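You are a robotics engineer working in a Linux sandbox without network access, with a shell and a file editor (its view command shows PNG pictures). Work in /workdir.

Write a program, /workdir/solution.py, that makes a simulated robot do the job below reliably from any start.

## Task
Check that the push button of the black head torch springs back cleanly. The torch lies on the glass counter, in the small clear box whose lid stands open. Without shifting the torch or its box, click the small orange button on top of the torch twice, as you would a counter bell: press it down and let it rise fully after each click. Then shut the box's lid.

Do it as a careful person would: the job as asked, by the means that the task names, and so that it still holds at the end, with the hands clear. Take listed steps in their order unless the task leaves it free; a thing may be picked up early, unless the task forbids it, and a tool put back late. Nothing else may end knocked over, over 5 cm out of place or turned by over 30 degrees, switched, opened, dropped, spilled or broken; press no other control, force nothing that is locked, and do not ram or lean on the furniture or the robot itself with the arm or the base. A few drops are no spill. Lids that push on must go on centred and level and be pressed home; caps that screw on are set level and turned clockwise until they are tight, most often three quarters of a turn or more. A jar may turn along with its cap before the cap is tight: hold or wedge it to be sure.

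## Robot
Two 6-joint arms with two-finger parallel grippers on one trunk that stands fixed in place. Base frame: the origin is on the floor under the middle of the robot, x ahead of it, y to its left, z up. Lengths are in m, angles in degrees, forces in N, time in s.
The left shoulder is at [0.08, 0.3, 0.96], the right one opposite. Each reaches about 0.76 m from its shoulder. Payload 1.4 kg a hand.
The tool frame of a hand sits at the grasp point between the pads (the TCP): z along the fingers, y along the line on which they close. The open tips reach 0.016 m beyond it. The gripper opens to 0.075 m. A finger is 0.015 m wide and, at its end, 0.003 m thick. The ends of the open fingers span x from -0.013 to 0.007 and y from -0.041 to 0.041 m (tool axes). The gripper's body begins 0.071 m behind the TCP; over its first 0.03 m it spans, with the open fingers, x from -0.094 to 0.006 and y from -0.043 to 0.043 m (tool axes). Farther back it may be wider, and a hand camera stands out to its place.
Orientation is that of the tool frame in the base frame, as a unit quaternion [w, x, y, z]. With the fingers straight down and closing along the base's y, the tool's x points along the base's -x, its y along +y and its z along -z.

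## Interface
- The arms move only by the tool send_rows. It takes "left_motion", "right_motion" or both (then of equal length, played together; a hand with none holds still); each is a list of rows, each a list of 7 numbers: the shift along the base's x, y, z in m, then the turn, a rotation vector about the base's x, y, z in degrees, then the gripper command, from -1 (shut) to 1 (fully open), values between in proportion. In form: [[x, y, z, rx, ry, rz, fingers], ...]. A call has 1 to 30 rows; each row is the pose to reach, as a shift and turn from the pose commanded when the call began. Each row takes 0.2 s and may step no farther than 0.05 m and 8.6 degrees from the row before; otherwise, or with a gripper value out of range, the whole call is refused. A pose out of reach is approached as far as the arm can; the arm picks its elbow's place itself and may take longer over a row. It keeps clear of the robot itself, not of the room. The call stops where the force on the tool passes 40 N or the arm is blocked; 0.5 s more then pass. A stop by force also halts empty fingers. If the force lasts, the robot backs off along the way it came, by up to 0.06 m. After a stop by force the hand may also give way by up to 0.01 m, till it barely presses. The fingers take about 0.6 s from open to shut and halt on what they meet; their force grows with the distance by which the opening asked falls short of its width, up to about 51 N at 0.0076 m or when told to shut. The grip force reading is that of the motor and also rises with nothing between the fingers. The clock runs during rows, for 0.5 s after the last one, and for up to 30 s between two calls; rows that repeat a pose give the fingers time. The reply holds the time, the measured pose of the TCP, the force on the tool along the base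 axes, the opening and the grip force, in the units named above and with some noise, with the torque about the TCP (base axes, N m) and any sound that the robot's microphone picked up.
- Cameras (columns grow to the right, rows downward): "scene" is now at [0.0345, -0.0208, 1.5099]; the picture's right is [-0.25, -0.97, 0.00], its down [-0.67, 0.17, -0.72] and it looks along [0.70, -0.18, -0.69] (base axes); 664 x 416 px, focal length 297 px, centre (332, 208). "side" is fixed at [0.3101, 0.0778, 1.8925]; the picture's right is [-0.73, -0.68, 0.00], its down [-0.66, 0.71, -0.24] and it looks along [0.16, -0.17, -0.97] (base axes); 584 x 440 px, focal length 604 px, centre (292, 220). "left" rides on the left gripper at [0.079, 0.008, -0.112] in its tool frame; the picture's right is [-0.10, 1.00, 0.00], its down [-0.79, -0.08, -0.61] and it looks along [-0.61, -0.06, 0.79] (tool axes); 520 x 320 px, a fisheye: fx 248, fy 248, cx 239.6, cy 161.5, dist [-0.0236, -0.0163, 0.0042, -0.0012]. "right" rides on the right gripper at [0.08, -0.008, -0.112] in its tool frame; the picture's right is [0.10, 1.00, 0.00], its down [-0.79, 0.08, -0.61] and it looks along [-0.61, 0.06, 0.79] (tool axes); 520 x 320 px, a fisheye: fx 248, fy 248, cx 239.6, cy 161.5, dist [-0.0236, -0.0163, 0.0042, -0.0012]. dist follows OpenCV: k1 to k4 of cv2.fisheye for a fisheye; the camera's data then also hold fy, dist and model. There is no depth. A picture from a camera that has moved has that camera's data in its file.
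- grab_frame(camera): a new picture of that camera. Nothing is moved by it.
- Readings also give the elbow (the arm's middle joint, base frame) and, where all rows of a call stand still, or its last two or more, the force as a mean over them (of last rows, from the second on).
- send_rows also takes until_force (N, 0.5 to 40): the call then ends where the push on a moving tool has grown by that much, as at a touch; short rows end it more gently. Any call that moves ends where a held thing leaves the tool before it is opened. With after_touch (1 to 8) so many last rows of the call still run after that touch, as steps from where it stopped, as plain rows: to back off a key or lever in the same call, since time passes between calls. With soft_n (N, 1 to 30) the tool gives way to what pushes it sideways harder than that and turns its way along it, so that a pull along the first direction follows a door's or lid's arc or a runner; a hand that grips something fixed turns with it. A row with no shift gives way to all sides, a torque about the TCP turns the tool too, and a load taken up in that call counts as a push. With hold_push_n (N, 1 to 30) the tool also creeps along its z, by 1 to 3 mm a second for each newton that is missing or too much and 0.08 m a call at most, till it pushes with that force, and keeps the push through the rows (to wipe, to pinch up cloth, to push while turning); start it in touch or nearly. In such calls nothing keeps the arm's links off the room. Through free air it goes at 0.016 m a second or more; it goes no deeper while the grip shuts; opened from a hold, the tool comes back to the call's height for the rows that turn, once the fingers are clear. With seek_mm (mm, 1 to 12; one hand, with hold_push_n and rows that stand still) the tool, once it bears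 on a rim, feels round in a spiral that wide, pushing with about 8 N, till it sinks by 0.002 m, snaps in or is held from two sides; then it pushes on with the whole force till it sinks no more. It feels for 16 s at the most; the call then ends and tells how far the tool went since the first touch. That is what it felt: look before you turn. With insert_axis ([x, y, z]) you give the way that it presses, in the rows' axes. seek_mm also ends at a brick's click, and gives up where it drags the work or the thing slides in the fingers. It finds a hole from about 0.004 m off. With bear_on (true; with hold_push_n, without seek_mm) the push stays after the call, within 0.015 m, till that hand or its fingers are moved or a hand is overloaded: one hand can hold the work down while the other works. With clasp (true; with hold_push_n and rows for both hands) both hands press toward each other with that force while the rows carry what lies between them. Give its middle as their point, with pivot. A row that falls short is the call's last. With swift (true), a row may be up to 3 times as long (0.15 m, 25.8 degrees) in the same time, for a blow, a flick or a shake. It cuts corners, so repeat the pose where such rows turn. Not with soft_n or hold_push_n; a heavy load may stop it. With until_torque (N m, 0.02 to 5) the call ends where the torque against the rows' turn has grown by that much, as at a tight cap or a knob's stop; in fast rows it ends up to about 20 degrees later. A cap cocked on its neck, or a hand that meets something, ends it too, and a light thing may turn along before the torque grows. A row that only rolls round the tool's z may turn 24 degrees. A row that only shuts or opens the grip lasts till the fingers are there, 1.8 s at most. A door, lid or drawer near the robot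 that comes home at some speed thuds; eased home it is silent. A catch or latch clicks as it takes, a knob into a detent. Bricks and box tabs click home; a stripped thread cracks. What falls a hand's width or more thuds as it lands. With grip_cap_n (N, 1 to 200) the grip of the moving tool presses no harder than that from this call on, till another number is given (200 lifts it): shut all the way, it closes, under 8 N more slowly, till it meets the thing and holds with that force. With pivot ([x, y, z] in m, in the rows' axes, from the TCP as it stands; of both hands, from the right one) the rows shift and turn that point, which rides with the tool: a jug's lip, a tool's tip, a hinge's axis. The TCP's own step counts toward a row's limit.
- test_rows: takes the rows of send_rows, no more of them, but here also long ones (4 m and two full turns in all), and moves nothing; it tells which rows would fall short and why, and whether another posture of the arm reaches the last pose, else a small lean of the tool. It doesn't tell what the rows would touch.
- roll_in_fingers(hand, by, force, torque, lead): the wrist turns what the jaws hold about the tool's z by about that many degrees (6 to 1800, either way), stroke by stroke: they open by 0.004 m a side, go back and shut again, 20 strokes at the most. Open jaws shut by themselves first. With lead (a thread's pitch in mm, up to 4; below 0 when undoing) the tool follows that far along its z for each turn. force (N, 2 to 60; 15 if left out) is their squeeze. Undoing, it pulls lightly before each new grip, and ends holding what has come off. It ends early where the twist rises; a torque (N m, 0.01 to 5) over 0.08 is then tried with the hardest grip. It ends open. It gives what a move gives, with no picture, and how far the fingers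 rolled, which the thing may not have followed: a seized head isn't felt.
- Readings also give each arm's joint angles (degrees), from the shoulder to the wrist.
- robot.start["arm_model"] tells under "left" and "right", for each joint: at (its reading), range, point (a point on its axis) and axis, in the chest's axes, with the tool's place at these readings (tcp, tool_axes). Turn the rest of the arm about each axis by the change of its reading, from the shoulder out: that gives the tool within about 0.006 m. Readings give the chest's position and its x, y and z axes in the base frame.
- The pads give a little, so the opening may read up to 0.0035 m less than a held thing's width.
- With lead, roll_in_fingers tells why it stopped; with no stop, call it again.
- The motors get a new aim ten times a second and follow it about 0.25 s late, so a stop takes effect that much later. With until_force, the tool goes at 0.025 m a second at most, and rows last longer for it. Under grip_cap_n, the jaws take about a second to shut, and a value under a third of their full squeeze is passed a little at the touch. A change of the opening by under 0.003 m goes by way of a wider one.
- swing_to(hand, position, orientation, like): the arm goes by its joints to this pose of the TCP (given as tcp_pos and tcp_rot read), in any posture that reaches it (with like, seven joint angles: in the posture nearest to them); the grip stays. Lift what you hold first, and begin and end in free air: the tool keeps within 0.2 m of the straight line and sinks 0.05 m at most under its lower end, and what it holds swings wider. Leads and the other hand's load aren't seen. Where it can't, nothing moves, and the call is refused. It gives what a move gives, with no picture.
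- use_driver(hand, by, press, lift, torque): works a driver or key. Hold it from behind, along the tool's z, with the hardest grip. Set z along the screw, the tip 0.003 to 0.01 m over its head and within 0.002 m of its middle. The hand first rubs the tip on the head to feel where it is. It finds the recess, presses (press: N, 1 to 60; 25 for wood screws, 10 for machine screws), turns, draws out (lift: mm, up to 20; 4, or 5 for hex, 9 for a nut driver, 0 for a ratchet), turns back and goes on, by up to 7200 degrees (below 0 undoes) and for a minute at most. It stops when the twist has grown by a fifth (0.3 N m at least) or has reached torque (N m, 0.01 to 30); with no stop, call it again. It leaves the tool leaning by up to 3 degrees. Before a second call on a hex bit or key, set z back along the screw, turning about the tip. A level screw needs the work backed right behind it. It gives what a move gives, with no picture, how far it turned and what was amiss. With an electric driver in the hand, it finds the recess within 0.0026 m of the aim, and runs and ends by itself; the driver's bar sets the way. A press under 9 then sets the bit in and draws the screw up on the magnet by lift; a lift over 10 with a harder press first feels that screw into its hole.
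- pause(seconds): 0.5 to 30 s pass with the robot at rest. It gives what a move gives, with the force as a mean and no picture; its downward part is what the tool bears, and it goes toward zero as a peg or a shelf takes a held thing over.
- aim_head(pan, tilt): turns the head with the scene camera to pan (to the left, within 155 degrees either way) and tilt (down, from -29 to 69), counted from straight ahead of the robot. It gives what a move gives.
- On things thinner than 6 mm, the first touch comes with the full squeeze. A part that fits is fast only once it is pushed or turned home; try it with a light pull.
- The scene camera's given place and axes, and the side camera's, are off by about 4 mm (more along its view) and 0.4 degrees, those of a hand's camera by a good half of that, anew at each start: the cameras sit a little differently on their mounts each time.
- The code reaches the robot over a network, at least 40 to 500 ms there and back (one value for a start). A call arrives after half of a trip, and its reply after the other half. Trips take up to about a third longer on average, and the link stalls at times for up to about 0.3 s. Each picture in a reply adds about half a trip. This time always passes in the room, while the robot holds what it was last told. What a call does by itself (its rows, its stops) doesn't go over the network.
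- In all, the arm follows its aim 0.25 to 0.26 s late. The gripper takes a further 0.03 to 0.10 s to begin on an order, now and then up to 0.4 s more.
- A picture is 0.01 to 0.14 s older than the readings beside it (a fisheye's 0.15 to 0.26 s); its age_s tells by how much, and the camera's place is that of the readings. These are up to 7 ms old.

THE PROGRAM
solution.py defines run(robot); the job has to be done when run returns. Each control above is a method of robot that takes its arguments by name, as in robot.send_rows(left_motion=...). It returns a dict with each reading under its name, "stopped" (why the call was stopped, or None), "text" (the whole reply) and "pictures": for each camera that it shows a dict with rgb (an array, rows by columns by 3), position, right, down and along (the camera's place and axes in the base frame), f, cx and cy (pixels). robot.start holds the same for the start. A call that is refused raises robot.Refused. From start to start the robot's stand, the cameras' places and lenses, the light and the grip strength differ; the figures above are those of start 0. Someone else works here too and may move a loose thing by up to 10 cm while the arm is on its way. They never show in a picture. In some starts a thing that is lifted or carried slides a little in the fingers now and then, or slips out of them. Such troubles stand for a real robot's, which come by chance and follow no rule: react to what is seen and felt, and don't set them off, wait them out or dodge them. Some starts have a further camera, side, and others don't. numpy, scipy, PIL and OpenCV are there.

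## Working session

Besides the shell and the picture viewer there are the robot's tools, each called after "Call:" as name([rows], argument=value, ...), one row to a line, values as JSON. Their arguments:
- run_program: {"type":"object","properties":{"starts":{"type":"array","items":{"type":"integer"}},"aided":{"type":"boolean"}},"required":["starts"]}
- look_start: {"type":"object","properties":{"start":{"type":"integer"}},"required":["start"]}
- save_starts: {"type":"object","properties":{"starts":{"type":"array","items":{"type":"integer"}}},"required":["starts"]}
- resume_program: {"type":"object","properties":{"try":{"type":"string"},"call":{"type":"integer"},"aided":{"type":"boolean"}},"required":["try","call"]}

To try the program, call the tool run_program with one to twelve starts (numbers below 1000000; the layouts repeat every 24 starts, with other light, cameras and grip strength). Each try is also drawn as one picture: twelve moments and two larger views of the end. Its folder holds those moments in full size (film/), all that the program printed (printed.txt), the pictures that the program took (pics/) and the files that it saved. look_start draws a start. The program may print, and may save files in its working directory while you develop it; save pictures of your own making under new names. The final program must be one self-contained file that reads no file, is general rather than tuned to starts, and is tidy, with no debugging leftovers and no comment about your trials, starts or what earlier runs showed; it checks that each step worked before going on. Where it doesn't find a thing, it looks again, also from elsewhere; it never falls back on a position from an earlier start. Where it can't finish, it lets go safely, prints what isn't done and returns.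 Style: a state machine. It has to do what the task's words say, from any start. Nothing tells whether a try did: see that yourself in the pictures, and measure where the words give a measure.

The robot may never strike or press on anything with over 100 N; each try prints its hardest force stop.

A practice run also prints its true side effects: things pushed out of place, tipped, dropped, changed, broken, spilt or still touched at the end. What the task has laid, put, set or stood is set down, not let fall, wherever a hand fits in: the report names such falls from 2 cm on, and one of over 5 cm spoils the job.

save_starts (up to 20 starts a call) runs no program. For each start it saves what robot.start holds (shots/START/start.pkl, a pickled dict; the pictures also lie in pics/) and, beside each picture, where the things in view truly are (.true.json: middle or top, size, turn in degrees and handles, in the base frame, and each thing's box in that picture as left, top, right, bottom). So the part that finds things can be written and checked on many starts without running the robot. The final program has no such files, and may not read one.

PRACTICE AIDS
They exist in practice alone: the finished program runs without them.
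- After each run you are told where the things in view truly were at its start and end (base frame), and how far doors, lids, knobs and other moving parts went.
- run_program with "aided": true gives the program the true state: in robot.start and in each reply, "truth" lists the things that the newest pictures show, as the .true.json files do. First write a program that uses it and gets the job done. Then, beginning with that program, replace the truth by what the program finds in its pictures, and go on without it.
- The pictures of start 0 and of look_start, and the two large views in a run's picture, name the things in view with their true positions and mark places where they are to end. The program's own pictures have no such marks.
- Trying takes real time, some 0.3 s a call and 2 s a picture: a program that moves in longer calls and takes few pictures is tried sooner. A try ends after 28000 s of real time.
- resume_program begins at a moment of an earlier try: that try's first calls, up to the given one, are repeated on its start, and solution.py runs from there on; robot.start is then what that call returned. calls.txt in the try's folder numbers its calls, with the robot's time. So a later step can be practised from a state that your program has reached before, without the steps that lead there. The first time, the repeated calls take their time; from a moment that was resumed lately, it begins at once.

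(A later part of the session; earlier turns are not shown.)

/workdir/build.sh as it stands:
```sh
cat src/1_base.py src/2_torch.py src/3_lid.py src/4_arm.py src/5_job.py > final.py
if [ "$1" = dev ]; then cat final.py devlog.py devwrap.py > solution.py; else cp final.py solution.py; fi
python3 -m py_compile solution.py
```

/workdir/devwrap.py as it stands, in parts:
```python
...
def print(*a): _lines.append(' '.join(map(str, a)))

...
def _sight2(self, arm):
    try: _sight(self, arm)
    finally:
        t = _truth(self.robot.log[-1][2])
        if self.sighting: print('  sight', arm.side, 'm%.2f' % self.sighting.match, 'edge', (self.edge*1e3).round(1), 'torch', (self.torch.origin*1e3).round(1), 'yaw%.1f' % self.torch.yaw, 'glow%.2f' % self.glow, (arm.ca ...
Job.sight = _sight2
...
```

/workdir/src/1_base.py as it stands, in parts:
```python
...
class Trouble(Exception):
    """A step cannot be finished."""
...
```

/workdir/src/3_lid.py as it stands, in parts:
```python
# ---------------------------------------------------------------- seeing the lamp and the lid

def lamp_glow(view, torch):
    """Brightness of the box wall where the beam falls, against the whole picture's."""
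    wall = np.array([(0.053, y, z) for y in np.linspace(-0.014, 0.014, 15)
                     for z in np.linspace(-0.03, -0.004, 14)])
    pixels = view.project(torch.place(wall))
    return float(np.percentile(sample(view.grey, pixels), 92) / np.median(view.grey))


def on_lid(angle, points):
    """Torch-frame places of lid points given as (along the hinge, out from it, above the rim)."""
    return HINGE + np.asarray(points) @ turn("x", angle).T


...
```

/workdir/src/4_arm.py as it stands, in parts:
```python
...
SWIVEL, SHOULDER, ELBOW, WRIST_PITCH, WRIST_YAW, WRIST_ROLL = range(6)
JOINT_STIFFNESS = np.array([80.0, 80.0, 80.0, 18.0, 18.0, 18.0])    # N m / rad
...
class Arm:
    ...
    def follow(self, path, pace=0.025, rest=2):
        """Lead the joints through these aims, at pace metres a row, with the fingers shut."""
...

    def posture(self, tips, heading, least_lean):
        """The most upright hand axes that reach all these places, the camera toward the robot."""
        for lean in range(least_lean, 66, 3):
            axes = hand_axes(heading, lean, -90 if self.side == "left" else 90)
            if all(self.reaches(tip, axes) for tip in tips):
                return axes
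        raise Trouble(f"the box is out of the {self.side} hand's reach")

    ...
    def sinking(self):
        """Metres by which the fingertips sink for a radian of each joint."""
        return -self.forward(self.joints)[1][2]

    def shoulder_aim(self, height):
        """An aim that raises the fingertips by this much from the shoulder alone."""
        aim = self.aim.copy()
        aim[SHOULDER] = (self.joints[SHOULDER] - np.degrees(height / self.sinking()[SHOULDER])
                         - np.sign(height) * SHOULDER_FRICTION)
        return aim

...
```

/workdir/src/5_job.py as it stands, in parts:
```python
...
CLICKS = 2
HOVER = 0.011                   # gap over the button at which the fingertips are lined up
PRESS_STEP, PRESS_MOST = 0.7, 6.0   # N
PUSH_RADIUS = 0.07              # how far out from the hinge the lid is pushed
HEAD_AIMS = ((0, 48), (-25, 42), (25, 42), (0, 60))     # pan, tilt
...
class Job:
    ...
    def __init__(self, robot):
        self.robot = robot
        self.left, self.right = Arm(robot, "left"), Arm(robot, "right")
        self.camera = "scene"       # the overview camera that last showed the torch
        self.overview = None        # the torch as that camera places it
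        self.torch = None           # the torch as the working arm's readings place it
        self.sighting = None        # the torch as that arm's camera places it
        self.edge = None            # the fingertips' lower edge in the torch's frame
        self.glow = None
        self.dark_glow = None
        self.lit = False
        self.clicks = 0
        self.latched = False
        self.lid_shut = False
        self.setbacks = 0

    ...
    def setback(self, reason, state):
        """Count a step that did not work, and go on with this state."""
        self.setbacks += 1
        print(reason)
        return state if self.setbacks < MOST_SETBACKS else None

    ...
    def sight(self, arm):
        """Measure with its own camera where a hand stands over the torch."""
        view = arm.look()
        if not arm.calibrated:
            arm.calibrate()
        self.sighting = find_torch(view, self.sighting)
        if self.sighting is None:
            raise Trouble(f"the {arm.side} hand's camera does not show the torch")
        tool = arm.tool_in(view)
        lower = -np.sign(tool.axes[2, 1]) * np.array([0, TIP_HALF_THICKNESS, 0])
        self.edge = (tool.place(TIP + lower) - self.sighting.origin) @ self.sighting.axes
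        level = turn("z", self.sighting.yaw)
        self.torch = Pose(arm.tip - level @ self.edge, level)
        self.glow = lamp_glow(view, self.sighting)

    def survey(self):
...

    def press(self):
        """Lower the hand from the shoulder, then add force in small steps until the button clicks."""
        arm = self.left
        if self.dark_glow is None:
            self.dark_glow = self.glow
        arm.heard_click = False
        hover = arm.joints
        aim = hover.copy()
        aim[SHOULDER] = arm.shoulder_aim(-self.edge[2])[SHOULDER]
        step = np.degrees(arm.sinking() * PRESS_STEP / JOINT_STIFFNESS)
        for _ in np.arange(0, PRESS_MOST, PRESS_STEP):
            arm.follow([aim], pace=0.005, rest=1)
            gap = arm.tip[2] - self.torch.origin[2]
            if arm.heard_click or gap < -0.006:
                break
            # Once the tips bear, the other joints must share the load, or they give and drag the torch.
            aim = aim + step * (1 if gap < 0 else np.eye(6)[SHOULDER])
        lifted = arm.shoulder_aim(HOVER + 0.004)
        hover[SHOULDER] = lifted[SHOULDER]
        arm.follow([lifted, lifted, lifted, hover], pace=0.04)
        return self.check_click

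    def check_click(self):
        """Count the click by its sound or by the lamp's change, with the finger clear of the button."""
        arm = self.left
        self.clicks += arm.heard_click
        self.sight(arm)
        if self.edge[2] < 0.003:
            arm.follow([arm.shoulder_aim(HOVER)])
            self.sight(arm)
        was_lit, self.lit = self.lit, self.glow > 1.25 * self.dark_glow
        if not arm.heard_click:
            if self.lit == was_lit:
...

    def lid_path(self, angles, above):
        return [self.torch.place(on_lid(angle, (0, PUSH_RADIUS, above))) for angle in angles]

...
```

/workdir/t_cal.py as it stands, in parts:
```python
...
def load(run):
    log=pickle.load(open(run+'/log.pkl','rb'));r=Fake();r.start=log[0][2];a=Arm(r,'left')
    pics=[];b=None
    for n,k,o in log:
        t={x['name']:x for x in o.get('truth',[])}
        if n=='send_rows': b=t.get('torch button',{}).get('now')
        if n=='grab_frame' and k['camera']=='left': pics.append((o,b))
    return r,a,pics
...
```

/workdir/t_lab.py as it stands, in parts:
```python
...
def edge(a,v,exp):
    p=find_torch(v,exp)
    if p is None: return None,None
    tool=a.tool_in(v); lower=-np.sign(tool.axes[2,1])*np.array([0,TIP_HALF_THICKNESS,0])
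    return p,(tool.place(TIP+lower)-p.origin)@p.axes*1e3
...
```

```bash
cd /workdir; cat > mk.py <<'E'
import pickle,numpy as np,sys
log=pickle.load(open('runs/017_start7/log.pkl','rb'))
rows=log[20][1]['left_motion']
open('solution.py','w').write('''
import numpy as np
ROWS=%r
def run(robot):
    def show(r):
        t={x['name']:x for x in r.get('truth',[])}
        print(r['clock'], r.get('heard'), t.get('torch button',{}).get('now'), r['left_tcp_pos'])
    %s
    show(robot.send_rows(left_motion=[[0,0,0.04,0,0,0,-1]]*3))
'''%(rows,sys.argv[1]))
E
python3 mk.py "show(robot.send_rows(left_motion=ROWS[:7])); show(robot.send_rows(left_motion=(np.array(ROWS[7:])-np.append(ROWS[6][:6],0)).tolist()))"
```

```text
(no output)
```

Call:
resume_program(try="017_start7", call=19, aided=true)

```text
start 7: the program ran to its end; ended at 26 s after 3 calls; force stops 0; side effects: head torch button was pressed out of turn; picture: runs/023_start7/film.png
truly, at the start (base frame, m): torch box lid middle [0.545, -0.049, 0.993], turned to 105.0 degrees (shut 0.0, open 105.0); head torch middle [0.544, 0.02, 0.923], turned -90.0 degrees; clear torch box middle [0.545, 0.02, 0.923], turned -90.0 degrees; silver middle frame middle [0.646, 0.212, 0.903], turned -2.0 degrees; phone battery middle [0.692, -0.171, 0.907], turned -36.0 degrees; white foam sheet middle [0.685, -0.195, 0.766], turned -90.0 degrees; grey back cover middle [0.651, 0.037, 0.901], turned -179.0 degrees; red work mat top [0.713, -0.273, 0.903], turned -90.0 degrees; opened phone middle [0.699, -0.161, 0.908], turned -36.0 degrees; plum 6.5 inch screen guard middle [0.7, -0.364, 0.9], turned -77.0 degrees; white foam sheet middle [0.712, 0.26, 0.766], turned -90.0 degrees
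truly, at the end (base frame, m): torch button middle [0.537, 0.02, 0.939], slid to -0.0 (shut 0.0, open 0.002); torch box lid middle [0.545, -0.049, 0.993], turned to 105.0 degrees (shut 0.0, open 105.0); head torch middle [0.544, 0.02, 0.923], turned -90.0 degrees; clear torch box middle [0.545, 0.02, 0.923], turned -90.0 degrees; grey back cover middle [0.651, 0.037, 0.901], turned -179.0 degrees; silver middle frame middle [0.646, 0.212, 0.903], turned -2.0 degrees; tweezers leg middle [0.767, 0.041, 0.904], turned to 3.0 degrees (shut 0.0, open 3.0); opened phone middle [0.699, -0.161, 0.908], turned -36.0 degrees; phone battery middle [0.692, -0.171, 0.907], turned -36.0 degrees; straight tweezers middle [0.764, 0.041, 0.901], turned -99.0 degrees; red peel tab middle [0.757, 0.172, 0.909], turned -161.0 degrees; swivel cap middle [0.794, -0.056, 0.906], turned to 0.0 degrees (shut 0.0, open 360.0); red work mat top [0.713, -0.273, 0.903], turned -90.0 degrees; black phone middle [0.779, 0.196, 0.904], turned -99.0 degrees; grey parts pack middle [0.763, 0.113, 0.771], turned -87.0 degrees; grey phone middle [0.83, 0.102, 0.905], turned -98.0 degrees
truly, parts that move: torch box lid turns from 0 (shut) to 105 (open) degrees: 105 at the start, 105 to 105 on the way, 105 at the end; torch button slides from 0 (shut) to 2 (open) mm: -0 at the start, -0 to 1.5 on the way, -0 at the end; tweezers leg turns from 0 (shut) to 3 (open) degrees: 3 at the start, 3 to 3 on the way, 3 at the end; swivel cap turns from 0 (shut) to 360 (open) degrees: 0 at the start, 0 to 0 on the way, 0 at the end
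24.0 None -0.0 [0.5301, 0.0177, 0.9597]
25.5 None 0.0015 [0.5305, 0.0186, 0.9563]
26.3 None -0.0 [0.5237, 0.0218, 0.963]
```

```bash
cd /workdir; python3 mk.py "show(robot.pause(seconds=0.5)); show(robot.send_rows(left_motion=ROWS))"
```

```text
(no output)
```

Call:
resume_program(try="017_start7", call=19, aided=true)

```text
start 7: the program ran to its end; ended at 27 s after 3 calls; force stops 0; side effects: none; picture: runs/024_start7/film.png
truly, at the start (base frame, m): torch box lid middle [0.545, -0.049, 0.993], turned to 105.0 degrees (shut 0.0, open 105.0); head torch middle [0.544, 0.02, 0.923], turned -90.0 degrees; clear torch box middle [0.545, 0.02, 0.923], turned -90.0 degrees; silver middle frame middle [0.646, 0.212, 0.903], turned -2.0 degrees; phone battery middle [0.692, -0.171, 0.907], turned -36.0 degrees; white foam sheet middle [0.685, -0.195, 0.766], turned -90.0 degrees; grey back cover middle [0.651, 0.037, 0.901], turned -179.0 degrees; red work mat top [0.713, -0.273, 0.903], turned -90.0 degrees; opened phone middle [0.699, -0.161, 0.908], turned -36.0 degrees; plum 6.5 inch screen guard middle [0.7, -0.364, 0.9], turned -77.0 degrees; white foam sheet middle [0.712, 0.26, 0.766], turned -90.0 degrees
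truly, at the end (base frame, m): torch button middle [0.538, 0.02, 0.939], slid to -0.0 (shut 0.0, open 0.002); torch box lid middle [0.545, -0.049, 0.993], turned to 105.0 degrees (shut 0.0, open 105.0); head torch middle [0.544, 0.02, 0.923], turned -90.0 degrees; clear torch box middle [0.545, 0.02, 0.923], turned -90.0 degrees; grey back cover middle [0.651, 0.037, 0.901], turned -179.0 degrees; silver middle frame middle [0.646, 0.212, 0.903], turned -2.0 degrees; tweezers leg middle [0.767, 0.041, 0.904], turned to 3.0 degrees (shut 0.0, open 3.0); opened phone middle [0.699, -0.161, 0.908], turned -36.0 degrees; phone battery middle [0.692, -0.171, 0.907], turned -36.0 degrees; straight tweezers middle [0.764, 0.041, 0.901], turned -99.0 degrees; red peel tab middle [0.757, 0.172, 0.909], turned -161.0 degrees; swivel cap middle [0.794, -0.056, 0.906], turned to 0.0 degrees (shut 0.0, open 360.0); red work mat top [0.713, -0.273, 0.903], turned -90.0 degrees; black phone middle [0.779, 0.196, 0.904], turned -99.0 degrees; grey parts pack middle [0.763, 0.113, 0.771], turned -87.0 degrees; grey phone middle [0.83, 0.102, 0.905], turned -98.0 degrees
truly, parts that move: torch box lid turns from 0 (shut) to 105 (open) degrees: 105 at the start, 105 to 105 on the way, 105 at the end; torch button slides from 0 (shut) to 2 (open) mm: -0 at the start, -0 to 1.5 on the way, -0 at the end; tweezers leg turns from 0 (shut) to 3 (open) degrees: 3 at the start, 3 to 3 on the way, 3 at the end; swivel cap turns from 0 (shut) to 360 (open) degrees: 0 at the start, 0 to 0 on the way, 0 at the end
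23.1 None -0.0 [0.5301, 0.0172, 0.9795]
26.0 click 0.0015 [0.5295, 0.0179, 0.9559]
26.8 None -0.0 [0.523, 0.0214, 0.9619]
```

```bash
cd /workdir; python3 mk.py "import time; time.sleep(2.5); show(robot.send_rows(left_motion=ROWS))"
```

```text
(no output)
```

Call:
resume_program(try="017_start7", call=19, aided=true)

```text
start 7: the program ran to its end; ended at 28 s after 2 calls; force stops 0; side effects: none; picture: runs/025_start7/film.png
truly, at the start (base frame, m): torch box lid middle [0.545, -0.049, 0.993], turned to 105.0 degrees (shut 0.0, open 105.0); head torch middle [0.544, 0.02, 0.923], turned -90.0 degrees; clear torch box middle [0.545, 0.02, 0.923], turned -90.0 degrees; silver middle frame middle [0.646, 0.212, 0.903], turned -2.0 degrees; phone battery middle [0.692, -0.171, 0.907], turned -36.0 degrees; white foam sheet middle [0.685, -0.195, 0.766], turned -90.0 degrees; grey back cover middle [0.651, 0.037, 0.901], turned -179.0 degrees; red work mat top [0.713, -0.273, 0.903], turned -90.0 degrees; opened phone middle [0.699, -0.161, 0.908], turned -36.0 degrees; plum 6.5 inch screen guard middle [0.7, -0.364, 0.9], turned -77.0 degrees; white foam sheet middle [0.712, 0.26, 0.766], turned -90.0 degrees
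truly, at the end (base frame, m): torch button middle [0.537, 0.02, 0.939], slid to -0.0 (shut 0.0, open 0.002); torch box lid middle [0.545, -0.049, 0.993], turned to 105.0 degrees (shut 0.0, open 105.0); head torch middle [0.543, 0.02, 0.923], turned -90.0 degrees; clear torch box middle [0.545, 0.02, 0.923], turned -90.0 degrees; grey back cover middle [0.651, 0.037, 0.901], turned -179.0 degrees; silver middle frame middle [0.646, 0.212, 0.903], turned -2.0 degrees; tweezers leg middle [0.767, 0.041, 0.904], turned to 3.0 degrees (shut 0.0, open 3.0); opened phone middle [0.699, -0.161, 0.908], turned -36.0 degrees; phone battery middle [0.692, -0.171, 0.907], turned -36.0 degrees; straight tweezers middle [0.764, 0.041, 0.901], turned -99.0 degrees; red peel tab middle [0.757, 0.172, 0.909], turned -161.0 degrees; swivel cap middle [0.794, -0.056, 0.906], turned to 0.0 degrees (shut 0.0, open 360.0); red work mat top [0.713, -0.273, 0.903], turned -90.0 degrees; black phone middle [0.779, 0.196, 0.904], turned -99.0 degrees; grey parts pack middle [0.763, 0.113, 0.771], turned -87.0 degrees; grey phone middle [0.83, 0.102, 0.905], turned -98.0 degrees
truly, parts that move: torch box lid turns from 0 (shut) to 105 (open) degrees: 105 at the start, 105 to 105 on the way, 105 at the end; torch button slides from 0 (shut) to 2 (open) mm: -0 at the start, -0 to 1.5 on the way, -0 at the end; tweezers leg turns from 0 (shut) to 3 (open) degrees: 3 at the start, 3 to 3 on the way, 3 at the end; swivel cap turns from 0 (shut) to 360 (open) degrees: 0 at the start, 0 to 0 on the way, 0 at the end
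27.3 click 0.0015 [0.53, 0.0185, 0.9561]
28.2 None -0.0 [0.5238, 0.0215, 0.9615]
```

```bash
cd /workdir; python3 - <<'E'
import re
s=open('src/5_job.py').read()
a=s.index('    def press(self):'); b=s.index('    def lid_path(self')
new='''    def press(self):
        """Lower the hand from the shoulder, press with a few newtons and lift it smartly."""
        arm = self.left
        touch, lifted = arm.joints, arm.joints
        touch[SHOULDER] = arm.shoulder_aim(-self.edge[2] - 0.001)[SHOULDER]
        lifted[SHOULDER] = arm.shoulder_aim(max(HOVER + 0.006 - self.edge[2], 0.001))[SHOULDER]
        # All joints share the load, or the others give way and the tips drag the torch.
        pressed = touch + np.degrees(arm.sinking() * self.press_force / JOINT_STIFFNESS)
        arm.heard_click = False
        try:
            arm.follow([touch, pressed], pace=0.008, rest=1)
            arm.follow([lifted], pace=0.045)
        finally:
            self.clicks += arm.heard_click
        return self.release

    def release(self):
        """See that the fingertips are off the button, and give it time to rise fully."""
        arm = self.left
        self.sight(arm)
        if self.edge[2] < 0.003:
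            arm.follow([arm.shoulder_aim(HOVER)], pace=0.045)
        arm.wait(RISE_TIME)
        self.sight(arm)
        if self.edge[2] < 0.003:
            raise Trouble("the fingertips have not left the button")
        if not arm.heard_click:
            self.press_force = min(self.press_force + 1, PRESS_MOST)
            return self.setback("The button did not click.", self.line_up)
        return self.line_up if self.clicks < CLICKS else self.survey

'''
s=s[:a]+new+s[b:]
s=s.replace('PRESS_STEP, PRESS_MOST = 0.7, 6.0   # N\n','PRESS_FIRST, PRESS_MOST = 4.0, 7.0  # N\nRISE_TIME = 8.0                 # seconds for which the button is left alone after a press\n')
s=s.replace('''        self.glow = None
        self.dark_glow = None
        self.lit = False
''','''        self.press_force = PRESS_FIRST
''')
s=s.replace('''        self.glow = lamp_glow(view, self.sighting)
''','')
open('src/5_job.py','w').write(s)
s=open('src/3_lid.py').read()
a=s.index('def lamp_glow'); b=s.index('def on_lid')
s=(s[:a]+s[b:]).replace('seeing the lamp and the lid','seeing the lid')
open('src/3_lid.py','w').write(s)
s=open('src/4_arm.py').read()
s=s.replace('''    def posture(self''','''    def wait(self, seconds):
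        self.reading = self.robot.pause(seconds=seconds)

    def posture(self''')
open('src/4_arm.py','w').write(s)
s=open('devwrap.py').read()
s=s.replace(", 'glow%.2f' % self.glow","").replace('check_click','release')
open('devwrap.py','w').write(s)
E
sh build.sh dev; cat devwrap.py | head -12; cat ov.py
```

```text
_say = print
_lines = []
def print(*a): _lines.append(' '.join(map(str, a)))

_real_run = run
_sight = Job.sight
def _sight2(self, arm):
    try: _sight(self, arm)
    finally:
        t = _truth(self.robot.log[-1][2])
        if self.sighting: print('  sight', arm.side, 'm%.2f' % self.sighting.match, 'edge', (self.edge*1e3).round(1), 'torch', (self.torch.origin*1e3).round(1), 'yaw%.1f' % self.torch.yaw, (arm.camera_shift*1e3).round(1), t.get('head torch', {}).get('centre', ''))
import pickle,sys
exec(open('src/1_base.py').read()+open('src/2_torch.py').read()+open('src/4_arm.py').read())
from crop import tile
class Fake:
    def grab_frame(s,camera): return s.o
log=pickle.load(open(sys.argv[1]+'/log.pkl','rb'));r=Fake();r.start=log[0][2];a=Arm(r,'left')
want=list(map(int,sys.argv[3:]));tiles=[];p=None;j=0
for i,(n,k,o) in enumerate(log):
    if n=='grab_frame' and k['camera']=='left':
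        r.o=o;v=a.look();a.calibrate();j+=1
        if j-1 not in want: continue
        p=find_torch(v,p)
        c=v.project(p.origin).astype(int) if p else np.array([240,140]);c=np.clip(c,(70,60),(450,260));S=3
        im=cv2.resize((np.clip(v.rgb[c[1]-60:c[1]+60,c[0]-70:c[0]+70,::-1]/255,0,1)**.6*255).astype(np.uint8),None,fx=S,fy=S,interpolation=cv2.INTER_CUBIC)
        f=lambda px:((px-c+(70,60)+.5)*S-.5).round().astype(int)
        if p:
            for q in f(v.project(p.place(torch_outline(v,p)[0]))): cv2.circle(im,tuple(map(int,q)),0,(0,255,0),-1)
        for q in f(a.camera_view(a.finger_outline()[0])): cv2.circle(im,tuple(map(int,q)),0,(255,255,0),-1)
        cv2.putText(im,'%d call %d m%.2f'%(j-1,i,p.match if p else 0),(3,12),0,.4,(0,255,255),1);tiles.append(im)
cv2.imwrite(sys.argv[2],tile(tiles,3))
```

Call:
run_program(starts=[0,1,2,4,6,9,13,16], aided=true)

```text
start 0: the program ran to its end; ended at 106 s after 55 calls; force stops 0; side effects: none; picture: runs/026_start0/film.png
truly, at the start (base frame, m): torch box lid middle [0.545, -0.099, 0.993], turned to 105.0 degrees (shut 0.0, open 105.0); head torch middle [0.544, -0.03, 0.923], turned -90.0 degrees; clear torch box middle [0.545, -0.03, 0.923], turned -90.0 degrees; silver middle frame middle [0.646, 0.162, 0.903], turned -2.0 degrees; phone battery middle [0.692, -0.221, 0.907], turned -36.0 degrees; white foam sheet middle [0.685, -0.245, 0.766], turned -90.0 degrees; opened phone middle [0.699, -0.211, 0.908], turned -36.0 degrees; red work mat top [0.713, -0.323, 0.903], turned -90.0 degrees; grey back cover middle [0.651, -0.013, 0.901], turned -179.0 degrees; plum 6.5 inch screen guard middle [0.7, -0.414, 0.9], turned -77.0 degrees; white foam sheet middle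 [0.712, 0.21, 0.766], turned -90.0 degrees
truly, at the end (base frame, m): torch button middle [0.539, -0.031, 0.939], slid to -0.0 (shut 0.0, open 0.002); torch box lid middle [0.545, -0.028, 0.953], turned to -0.0 degrees (shut 0.0, open 105.0); head torch middle [0.545, -0.031, 0.923], turned -90.0 degrees; clear torch box middle [0.545, -0.03, 0.923], turned -90.0 degrees; silver middle frame middle [0.646, 0.162, 0.903], turned -2.0 degrees; phone battery middle [0.692, -0.221, 0.907], turned -36.0 degrees; opened phone middle [0.699, -0.211, 0.908], turned -36.0 degrees; red work mat top [0.713, -0.323, 0.903], turned -90.0 degrees; grey back cover middle [0.651, -0.013, 0.901], turned -179.0 degrees; plum 6.5 inch screen guard middle [0.7, -0.414, 0.9], turned -77.0 degrees; white foam sheet middle [0.685, -0.245, 0.766], turned -90.0 degrees
truly, parts that move: torch box lid turns from 0 (shut) to 105 (open) degrees: 105 at the start, -0 to 105 on the way, -0 at the end; tweezers leg turns from 0 (shut) to 3 (open) degrees: 3 at the start, 3 to 3 on the way, 3 at the end; swivel cap turns from 0 (shut) to 360 (open) degrees: 0 at the start, 0 to 0 on the way, 0 at the end; torch button slides from 0 (shut) to 2 (open) mm: -0 at the start, -0 to 1.5 on the way, -0 at the end
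Done: the button was clicked twice and the lid is shut.

start 1: the program ran to its end; ended at 107 s after 57 calls; force stops 0; side effects: none; picture: runs/026_start1/film.png
truly, at the start (base frame, m): torch box lid middle [0.595, -0.049, 0.993], turned to 105.0 degrees (shut 0.0, open 105.0); silver middle frame middle [0.696, 0.212, 0.903], turned -2.0 degrees; head torch middle [0.594, 0.02, 0.923], turned -90.0 degrees; clear torch box middle [0.595, 0.02, 0.923], turned -90.0 degrees; plum 6.5 inch screen guard middle [0.75, -0.364, 0.9], turned -77.0 degrees
truly, at the end (base frame, m): torch button middle [0.59, 0.018, 0.939], slid to -0.0 (shut 0.0, open 0.002); torch box lid middle [0.595, 0.022, 0.953], turned to -0.0 degrees (shut 0.0, open 105.0); head torch middle [0.596, 0.018, 0.923], turned -90.0 degrees; clear torch box middle [0.595, 0.02, 0.923], turned -90.0 degrees; silver middle frame middle [0.696, 0.212, 0.903], turned -2.0 degrees
truly, parts that move: torch box lid turns from 0 (shut) to 105 (open) degrees: 105 at the start, -0 to 105 on the way, -0 at the end; tweezers leg turns from 0 (shut) to 3 (open) degrees: 3 at the start, 3 to 3 on the way, 3 at the end; swivel cap turns from 0 (shut) to 360 (open) degrees: 0 at the start, 0 to 0 on the way, 0 at the end; torch button slides from 0 (shut) to 2 (open) mm: -0 at the start, -0 to 1.5 on the way, -0 at the end
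Done: the button was clicked twice and the lid is shut.

start 2: the program ran to its end; ended at 90 s after 45 calls; force stops 0; side effects: none; picture: runs/026_start2/film.png
truly, at the start (base frame, m): torch box lid middle [0.545, -0.049, 0.993], turned to 105.0 degrees (shut 0.0, open 105.0); head torch middle [0.544, 0.02, 0.923], turned -90.0 degrees; clear torch box middle [0.545, 0.02, 0.923], turned -90.0 degrees; silver middle frame middle [0.646, 0.212, 0.903], turned -2.0 degrees; phone battery middle [0.692, -0.171, 0.907], turned -36.0 degrees; white foam sheet middle [0.685, -0.195, 0.766], turned -90.0 degrees; grey back cover middle [0.651, 0.037, 0.901], turned -179.0 degrees; red work mat top [0.713, -0.273, 0.903], turned -90.0 degrees; opened phone middle [0.699, -0.161, 0.908], turned -36.0 degrees; plum 6.5 inch screen guard middle [0.7, -0.364, 0.9], turned -77.0 degrees; white foam sheet middle [0.712, 0.26, 0.766], turned -90.0 degrees
truly, at the end (base frame, m): torch button middle [0.538, 0.02, 0.939], slid to -0.0 (shut 0.0, open 0.002); torch box lid middle [0.545, 0.021, 0.953], turned to -0.0 degrees (shut 0.0, open 105.0); head torch middle [0.544, 0.02, 0.923], turned -90.0 degrees; clear torch box middle [0.545, 0.02, 0.923], turned -90.0 degrees; silver middle frame middle [0.646, 0.212, 0.903], turned -2.0 degrees; phone battery middle [0.692, -0.171, 0.907], turned -36.0 degrees; grey back cover middle [0.651, 0.037, 0.901], turned -179.0 degrees; opened phone middle [0.699, -0.161, 0.908], turned -36.0 degrees; red work mat top [0.713, -0.273, 0.903], turned -90.0 degrees; plum 6.5 inch screen guard middle [0.7, -0.364, 0.9], turned -77.0 degrees
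truly, parts that move: torch box lid turns from 0 (shut) to 105 (open) degrees: 105 at the start, -0 to 105 on the way, -0 at the end; tweezers leg turns from 0 (shut) to 3 (open) degrees: 3 at the start, 3 to 3 on the way, 3 at the end; swivel cap turns from 0 (shut) to 360 (open) degrees: 0 at the start, 0 to 0 on the way, 0 at the end; torch button slides from 0 (shut) to 2 (open) mm: -0 at the start, -0 to 1.5 on the way, -0 at the end
Done: the button was clicked twice and the lid is shut.

start 4: the program ran to its end; ended at 107 s after 62 calls; force stops 0; side effects: none; picture: runs/026_start4/film.png
truly, at the start (base frame, m): torch box lid middle [0.595, -0.049, 0.993], turned to 105.0 degrees (shut 0.0, open 105.0); silver middle frame middle [0.696, 0.212, 0.903], turned -2.0 degrees; head torch middle [0.594, 0.02, 0.923], turned -90.0 degrees; clear torch box middle [0.595, 0.02, 0.923], turned -90.0 degrees
truly, at the end (base frame, m): torch button middle [0.591, 0.018, 0.939], slid to -0.0 (shut 0.0, open 0.002); torch box lid middle [0.595, 0.022, 0.953], turned to -0.0 degrees (shut 0.0, open 105.0); head torch middle [0.597, 0.018, 0.923], turned -90.0 degrees; clear torch box middle [0.595, 0.02, 0.923], turned -90.0 degrees; silver middle frame middle [0.696, 0.212, 0.903], turned -2.0 degrees
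truly, parts that move: torch box lid turns from 0 (shut) to 105 (open) degrees: 105 at the start, -0 to 105 on the way, -0 at the end; tweezers leg turns from 0 (shut) to 3 (open) degrees: 3 at the start, 3 to 3 on the way, 3 at the end; swivel cap turns from 0 (shut) to 360 (open) degrees: 0 at the start, 0 to 0 on the way, 0 at the end; torch button slides from 0 (shut) to 2 (open) mm: -0 at the start, -0 to 1.5 on the way, -0 at the end
Done: the button was clicked twice and the lid is shut.

start 6: the program ran to its end; ended at 125 s after 50 calls; force stops 0; side effects: none; picture: runs/026_start6/film.png
truly, at the start (base frame, m): torch box lid middle [0.595, -0.049, 0.993], turned to 105.0 degrees (shut 0.0, open 105.0); head torch middle [0.594, 0.02, 0.923], turned -90.0 degrees; clear torch box middle [0.595, 0.02, 0.923], turned -90.0 degrees; silver middle frame middle [0.696, 0.212, 0.903], turned -2.0 degrees; plum 6.5 inch screen guard middle [0.75, -0.364, 0.9], turned -77.0 degrees
truly, at the end (base frame, m): torch button middle [0.59, 0.019, 0.939], slid to -0.0 (shut 0.0, open 0.002); torch box lid middle [0.595, 0.022, 0.953], turned to -0.0 degrees (shut 0.0, open 105.0); head torch middle [0.596, 0.019, 0.923], turned -90.0 degrees; clear torch box middle [0.595, 0.02, 0.923], turned -90.0 degrees; silver middle frame middle [0.696, 0.212, 0.903], turned -2.0 degrees
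truly, parts that move: torch box lid turns from 0 (shut) to 105 (open) degrees: 105 at the start, -0 to 105 on the way, -0 at the end; tweezers leg turns from 0 (shut) to 3 (open) degrees: 3 at the start, 3 to 3 on the way, 3 at the end; swivel cap turns from 0 (shut) to 360 (open) degrees: 0 at the start, 0 to 0 on the way, 0 at the end; torch button slides from 0 (shut) to 2 (open) mm: -0 at the start, -0 to 1.5 on the way, -0 at the end
Done: the button was clicked twice and the lid is shut.

start 9: the program ran to its end; ended at 79 s after 39 calls; force stops 0; side effects: none; picture: runs/026_start9/film.png
truly, at the start (base frame, m): torch box lid middle [0.495, 0.001, 0.993], turned to 105.0 degrees (shut 0.0, open 105.0); head torch middle [0.494, 0.07, 0.923], turned -90.0 degrees; clear torch box middle [0.495, 0.07, 0.923], turned -90.0 degrees; silver middle frame middle [0.596, 0.262, 0.903], turned -2.0 degrees; grey back cover middle [0.601, 0.087, 0.901], turned -179.0 degrees; red peel tab middle [0.707, 0.222, 0.909], turned -161.0 degrees; gold-edged phone case middle [0.715, 0.376, 0.905], turned -25.0 degrees; white foam sheet middle [0.662, 0.31, 0.766], turned -90.0 degrees; old screen middle [0.661, -0.415, 0.901], turned -91.0 degrees; black phone middle [0.729, 0.246, 0.904], turned -99.0 degrees
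truly, at the end (base frame, m): torch button middle [0.488, 0.07, 0.939], slid to -0.0 (shut 0.0, open 0.002); torch box lid middle [0.495, 0.072, 0.953], turned to -0.0 degrees (shut 0.0, open 105.0); head torch middle [0.494, 0.07, 0.923], turned -90.0 degrees; clear torch box middle [0.495, 0.07, 0.923], turned -90.0 degrees; silver middle frame middle [0.596, 0.262, 0.903], turned -2.0 degrees; grey back cover middle [0.601, 0.087, 0.901], turned -179.0 degrees; red peel tab middle [0.707, 0.222, 0.909], turned -161.0 degrees; gold-edged phone case middle [0.715, 0.376, 0.905], turned -25.0 degrees; white foam sheet middle [0.662, 0.31, 0.766], turned -90.0 degrees; old screen middle [0.661, -0.415, 0.901], turned -91.0 degrees; black phone middle [0.729, 0.246, 0.904], turned -99.0 degrees
truly, parts that move: torch box lid turns from 0 (shut) to 105 (open) degrees: 105 at the start, -0 to 105 on the way, -0 at the end; tweezers leg turns from 0 (shut) to 3 (open) degrees: 3 at the start, 3 to 3 on the way, 3 at the end; swivel cap turns from 0 (shut) to 360 (open) degrees: 0 at the start, 0 to 0 on the way, 0 at the end; torch button slides from 0 (shut) to 2 (open) mm: -0 at the start, -0 to 1.5 on the way, -0 at the end
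Done: the button was clicked twice and the lid is shut.

start 13: the program ran to its end; ended at 86 s after 49 calls; force stops 0; side effects: none; picture: runs/026_start13/film.png
truly, at the start (base frame, m): torch box lid middle [0.495, -0.049, 0.993], turned to 105.0 degrees (shut 0.0, open 105.0); silver middle frame middle [0.596, 0.212, 0.903], turned -2.0 degrees; head torch middle [0.494, 0.02, 0.923], turned -90.0 degrees; clear torch box middle [0.495, 0.02, 0.923], turned -90.0 degrees; grey back cover middle [0.601, 0.037, 0.901], turned -179.0 degrees; gold-edged phone case middle [0.715, 0.326, 0.905], turned -25.0 degrees; red peel tab middle [0.707, 0.172, 0.909], turned -161.0 degrees; old screen middle [0.661, -0.465, 0.901], turned -91.0 degrees; plum 6.5 inch screen guard middle [0.65, -0.364, 0.9], turned -77.0 degrees; white foam sheet middle [0.662, 0.26, 0.766], turned -90.0 degrees
truly, at the end (base frame, m): torch button middle [0.488, 0.02, 0.939], slid to -0.0 (shut 0.0, open 0.002); torch box lid middle [0.495, 0.022, 0.953], turned to -0.0 degrees (shut 0.0, open 105.0); silver middle frame middle [0.596, 0.212, 0.903], turned -2.0 degrees; head torch middle [0.494, 0.02, 0.923], turned -90.0 degrees; clear torch box middle [0.495, 0.02, 0.923], turned -90.0 degrees; grey back cover middle [0.601, 0.037, 0.901], turned -179.0 degrees; gold-edged phone case middle [0.715, 0.326, 0.905], turned -25.0 degrees; red peel tab middle [0.707, 0.172, 0.909], turned -161.0 degrees; old screen middle [0.661, -0.465, 0.901], turned -91.0 degrees; plum 6.5 inch screen guard middle [0.65, -0.364, 0.9], turned -77.0 degrees; white foam sheet middle [0.662, 0.26, 0.766], turned -90.0 degrees
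truly, parts that move: torch box lid turns from 0 (shut) to 105 (open) degrees: 105 at the start, -0 to 105 on the way, -0 at the end; tweezers leg turns from 0 (shut) to 3 (open) degrees: 3 at the start, 3 to 3 on the way, 3 at the end; swivel cap turns from 0 (shut) to 360 (open) degrees: 0 at the start, 0 to 0 on the way, 0 at the end; torch button slides from 0 (shut) to 2 (open) mm: -0 at the start, -0 to 1.5 on the way, -0 at the end
Done: the button was clicked twice and the lid is shut.

start 16: the program ran to its end; ended at 77 s after 39 calls; force stops 0; side effects: none; picture: runs/026_start16/film.png
truly, at the start (base frame, m): torch box lid middle [0.495, -0.099, 0.993], turned to 105.0 degrees (shut 0.0, open 105.0); silver middle frame middle [0.596, 0.162, 0.903], turned -2.0 degrees; head torch middle [0.494, -0.03, 0.923], turned -90.0 degrees; clear torch box middle [0.495, -0.03, 0.923], turned -90.0 degrees; gold-edged phone case middle [0.715, 0.276, 0.905], turned -25.0 degrees; plum 6.5 inch screen guard middle [0.65, -0.414, 0.9], turned -77.0 degrees; old screen middle [0.661, -0.515, 0.901], turned -91.0 degrees
truly, at the end (base frame, m): torch button middle [0.488, -0.03, 0.939], slid to -0.0 (shut 0.0, open 0.002); torch box lid middle [0.495, -0.028, 0.953], turned to -0.0 degrees (shut 0.0, open 105.0); silver middle frame middle [0.596, 0.162, 0.903], turned -2.0 degrees; head torch middle [0.494, -0.03, 0.923], turned -90.0 degrees; clear torch box middle [0.495, -0.03, 0.923], turned -90.0 degrees; gold-edged phone case middle [0.715, 0.276, 0.905], turned -25.0 degrees; plum 6.5 inch screen guard middle [0.65, -0.414, 0.9], turned -77.0 degrees; old screen middle [0.661, -0.515, 0.901], turned -91.0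 degrees; grey back cover middle [0.601, -0.013, 0.901], turned -179.0 degrees
truly, parts that move: torch box lid turns from 0 (shut) to 105 (open) degrees: 105 at the start, -0 to 105 on the way, -0 at the end; tweezers leg turns from 0 (shut) to 3 (open) degrees: 3 at the start, 3 to 3 on the way, 3 at the end; swivel cap turns from 0 (shut) to 360 (open) degrees: 0 at the start, 0 to 0 on the way, 0 at the end; torch button slides from 0 (shut) to 2 (open) mm: -0 at the start, -0 to 1.5 on the way, -0 at the end
Done: the button was clicked twice and the lid is shut.
```

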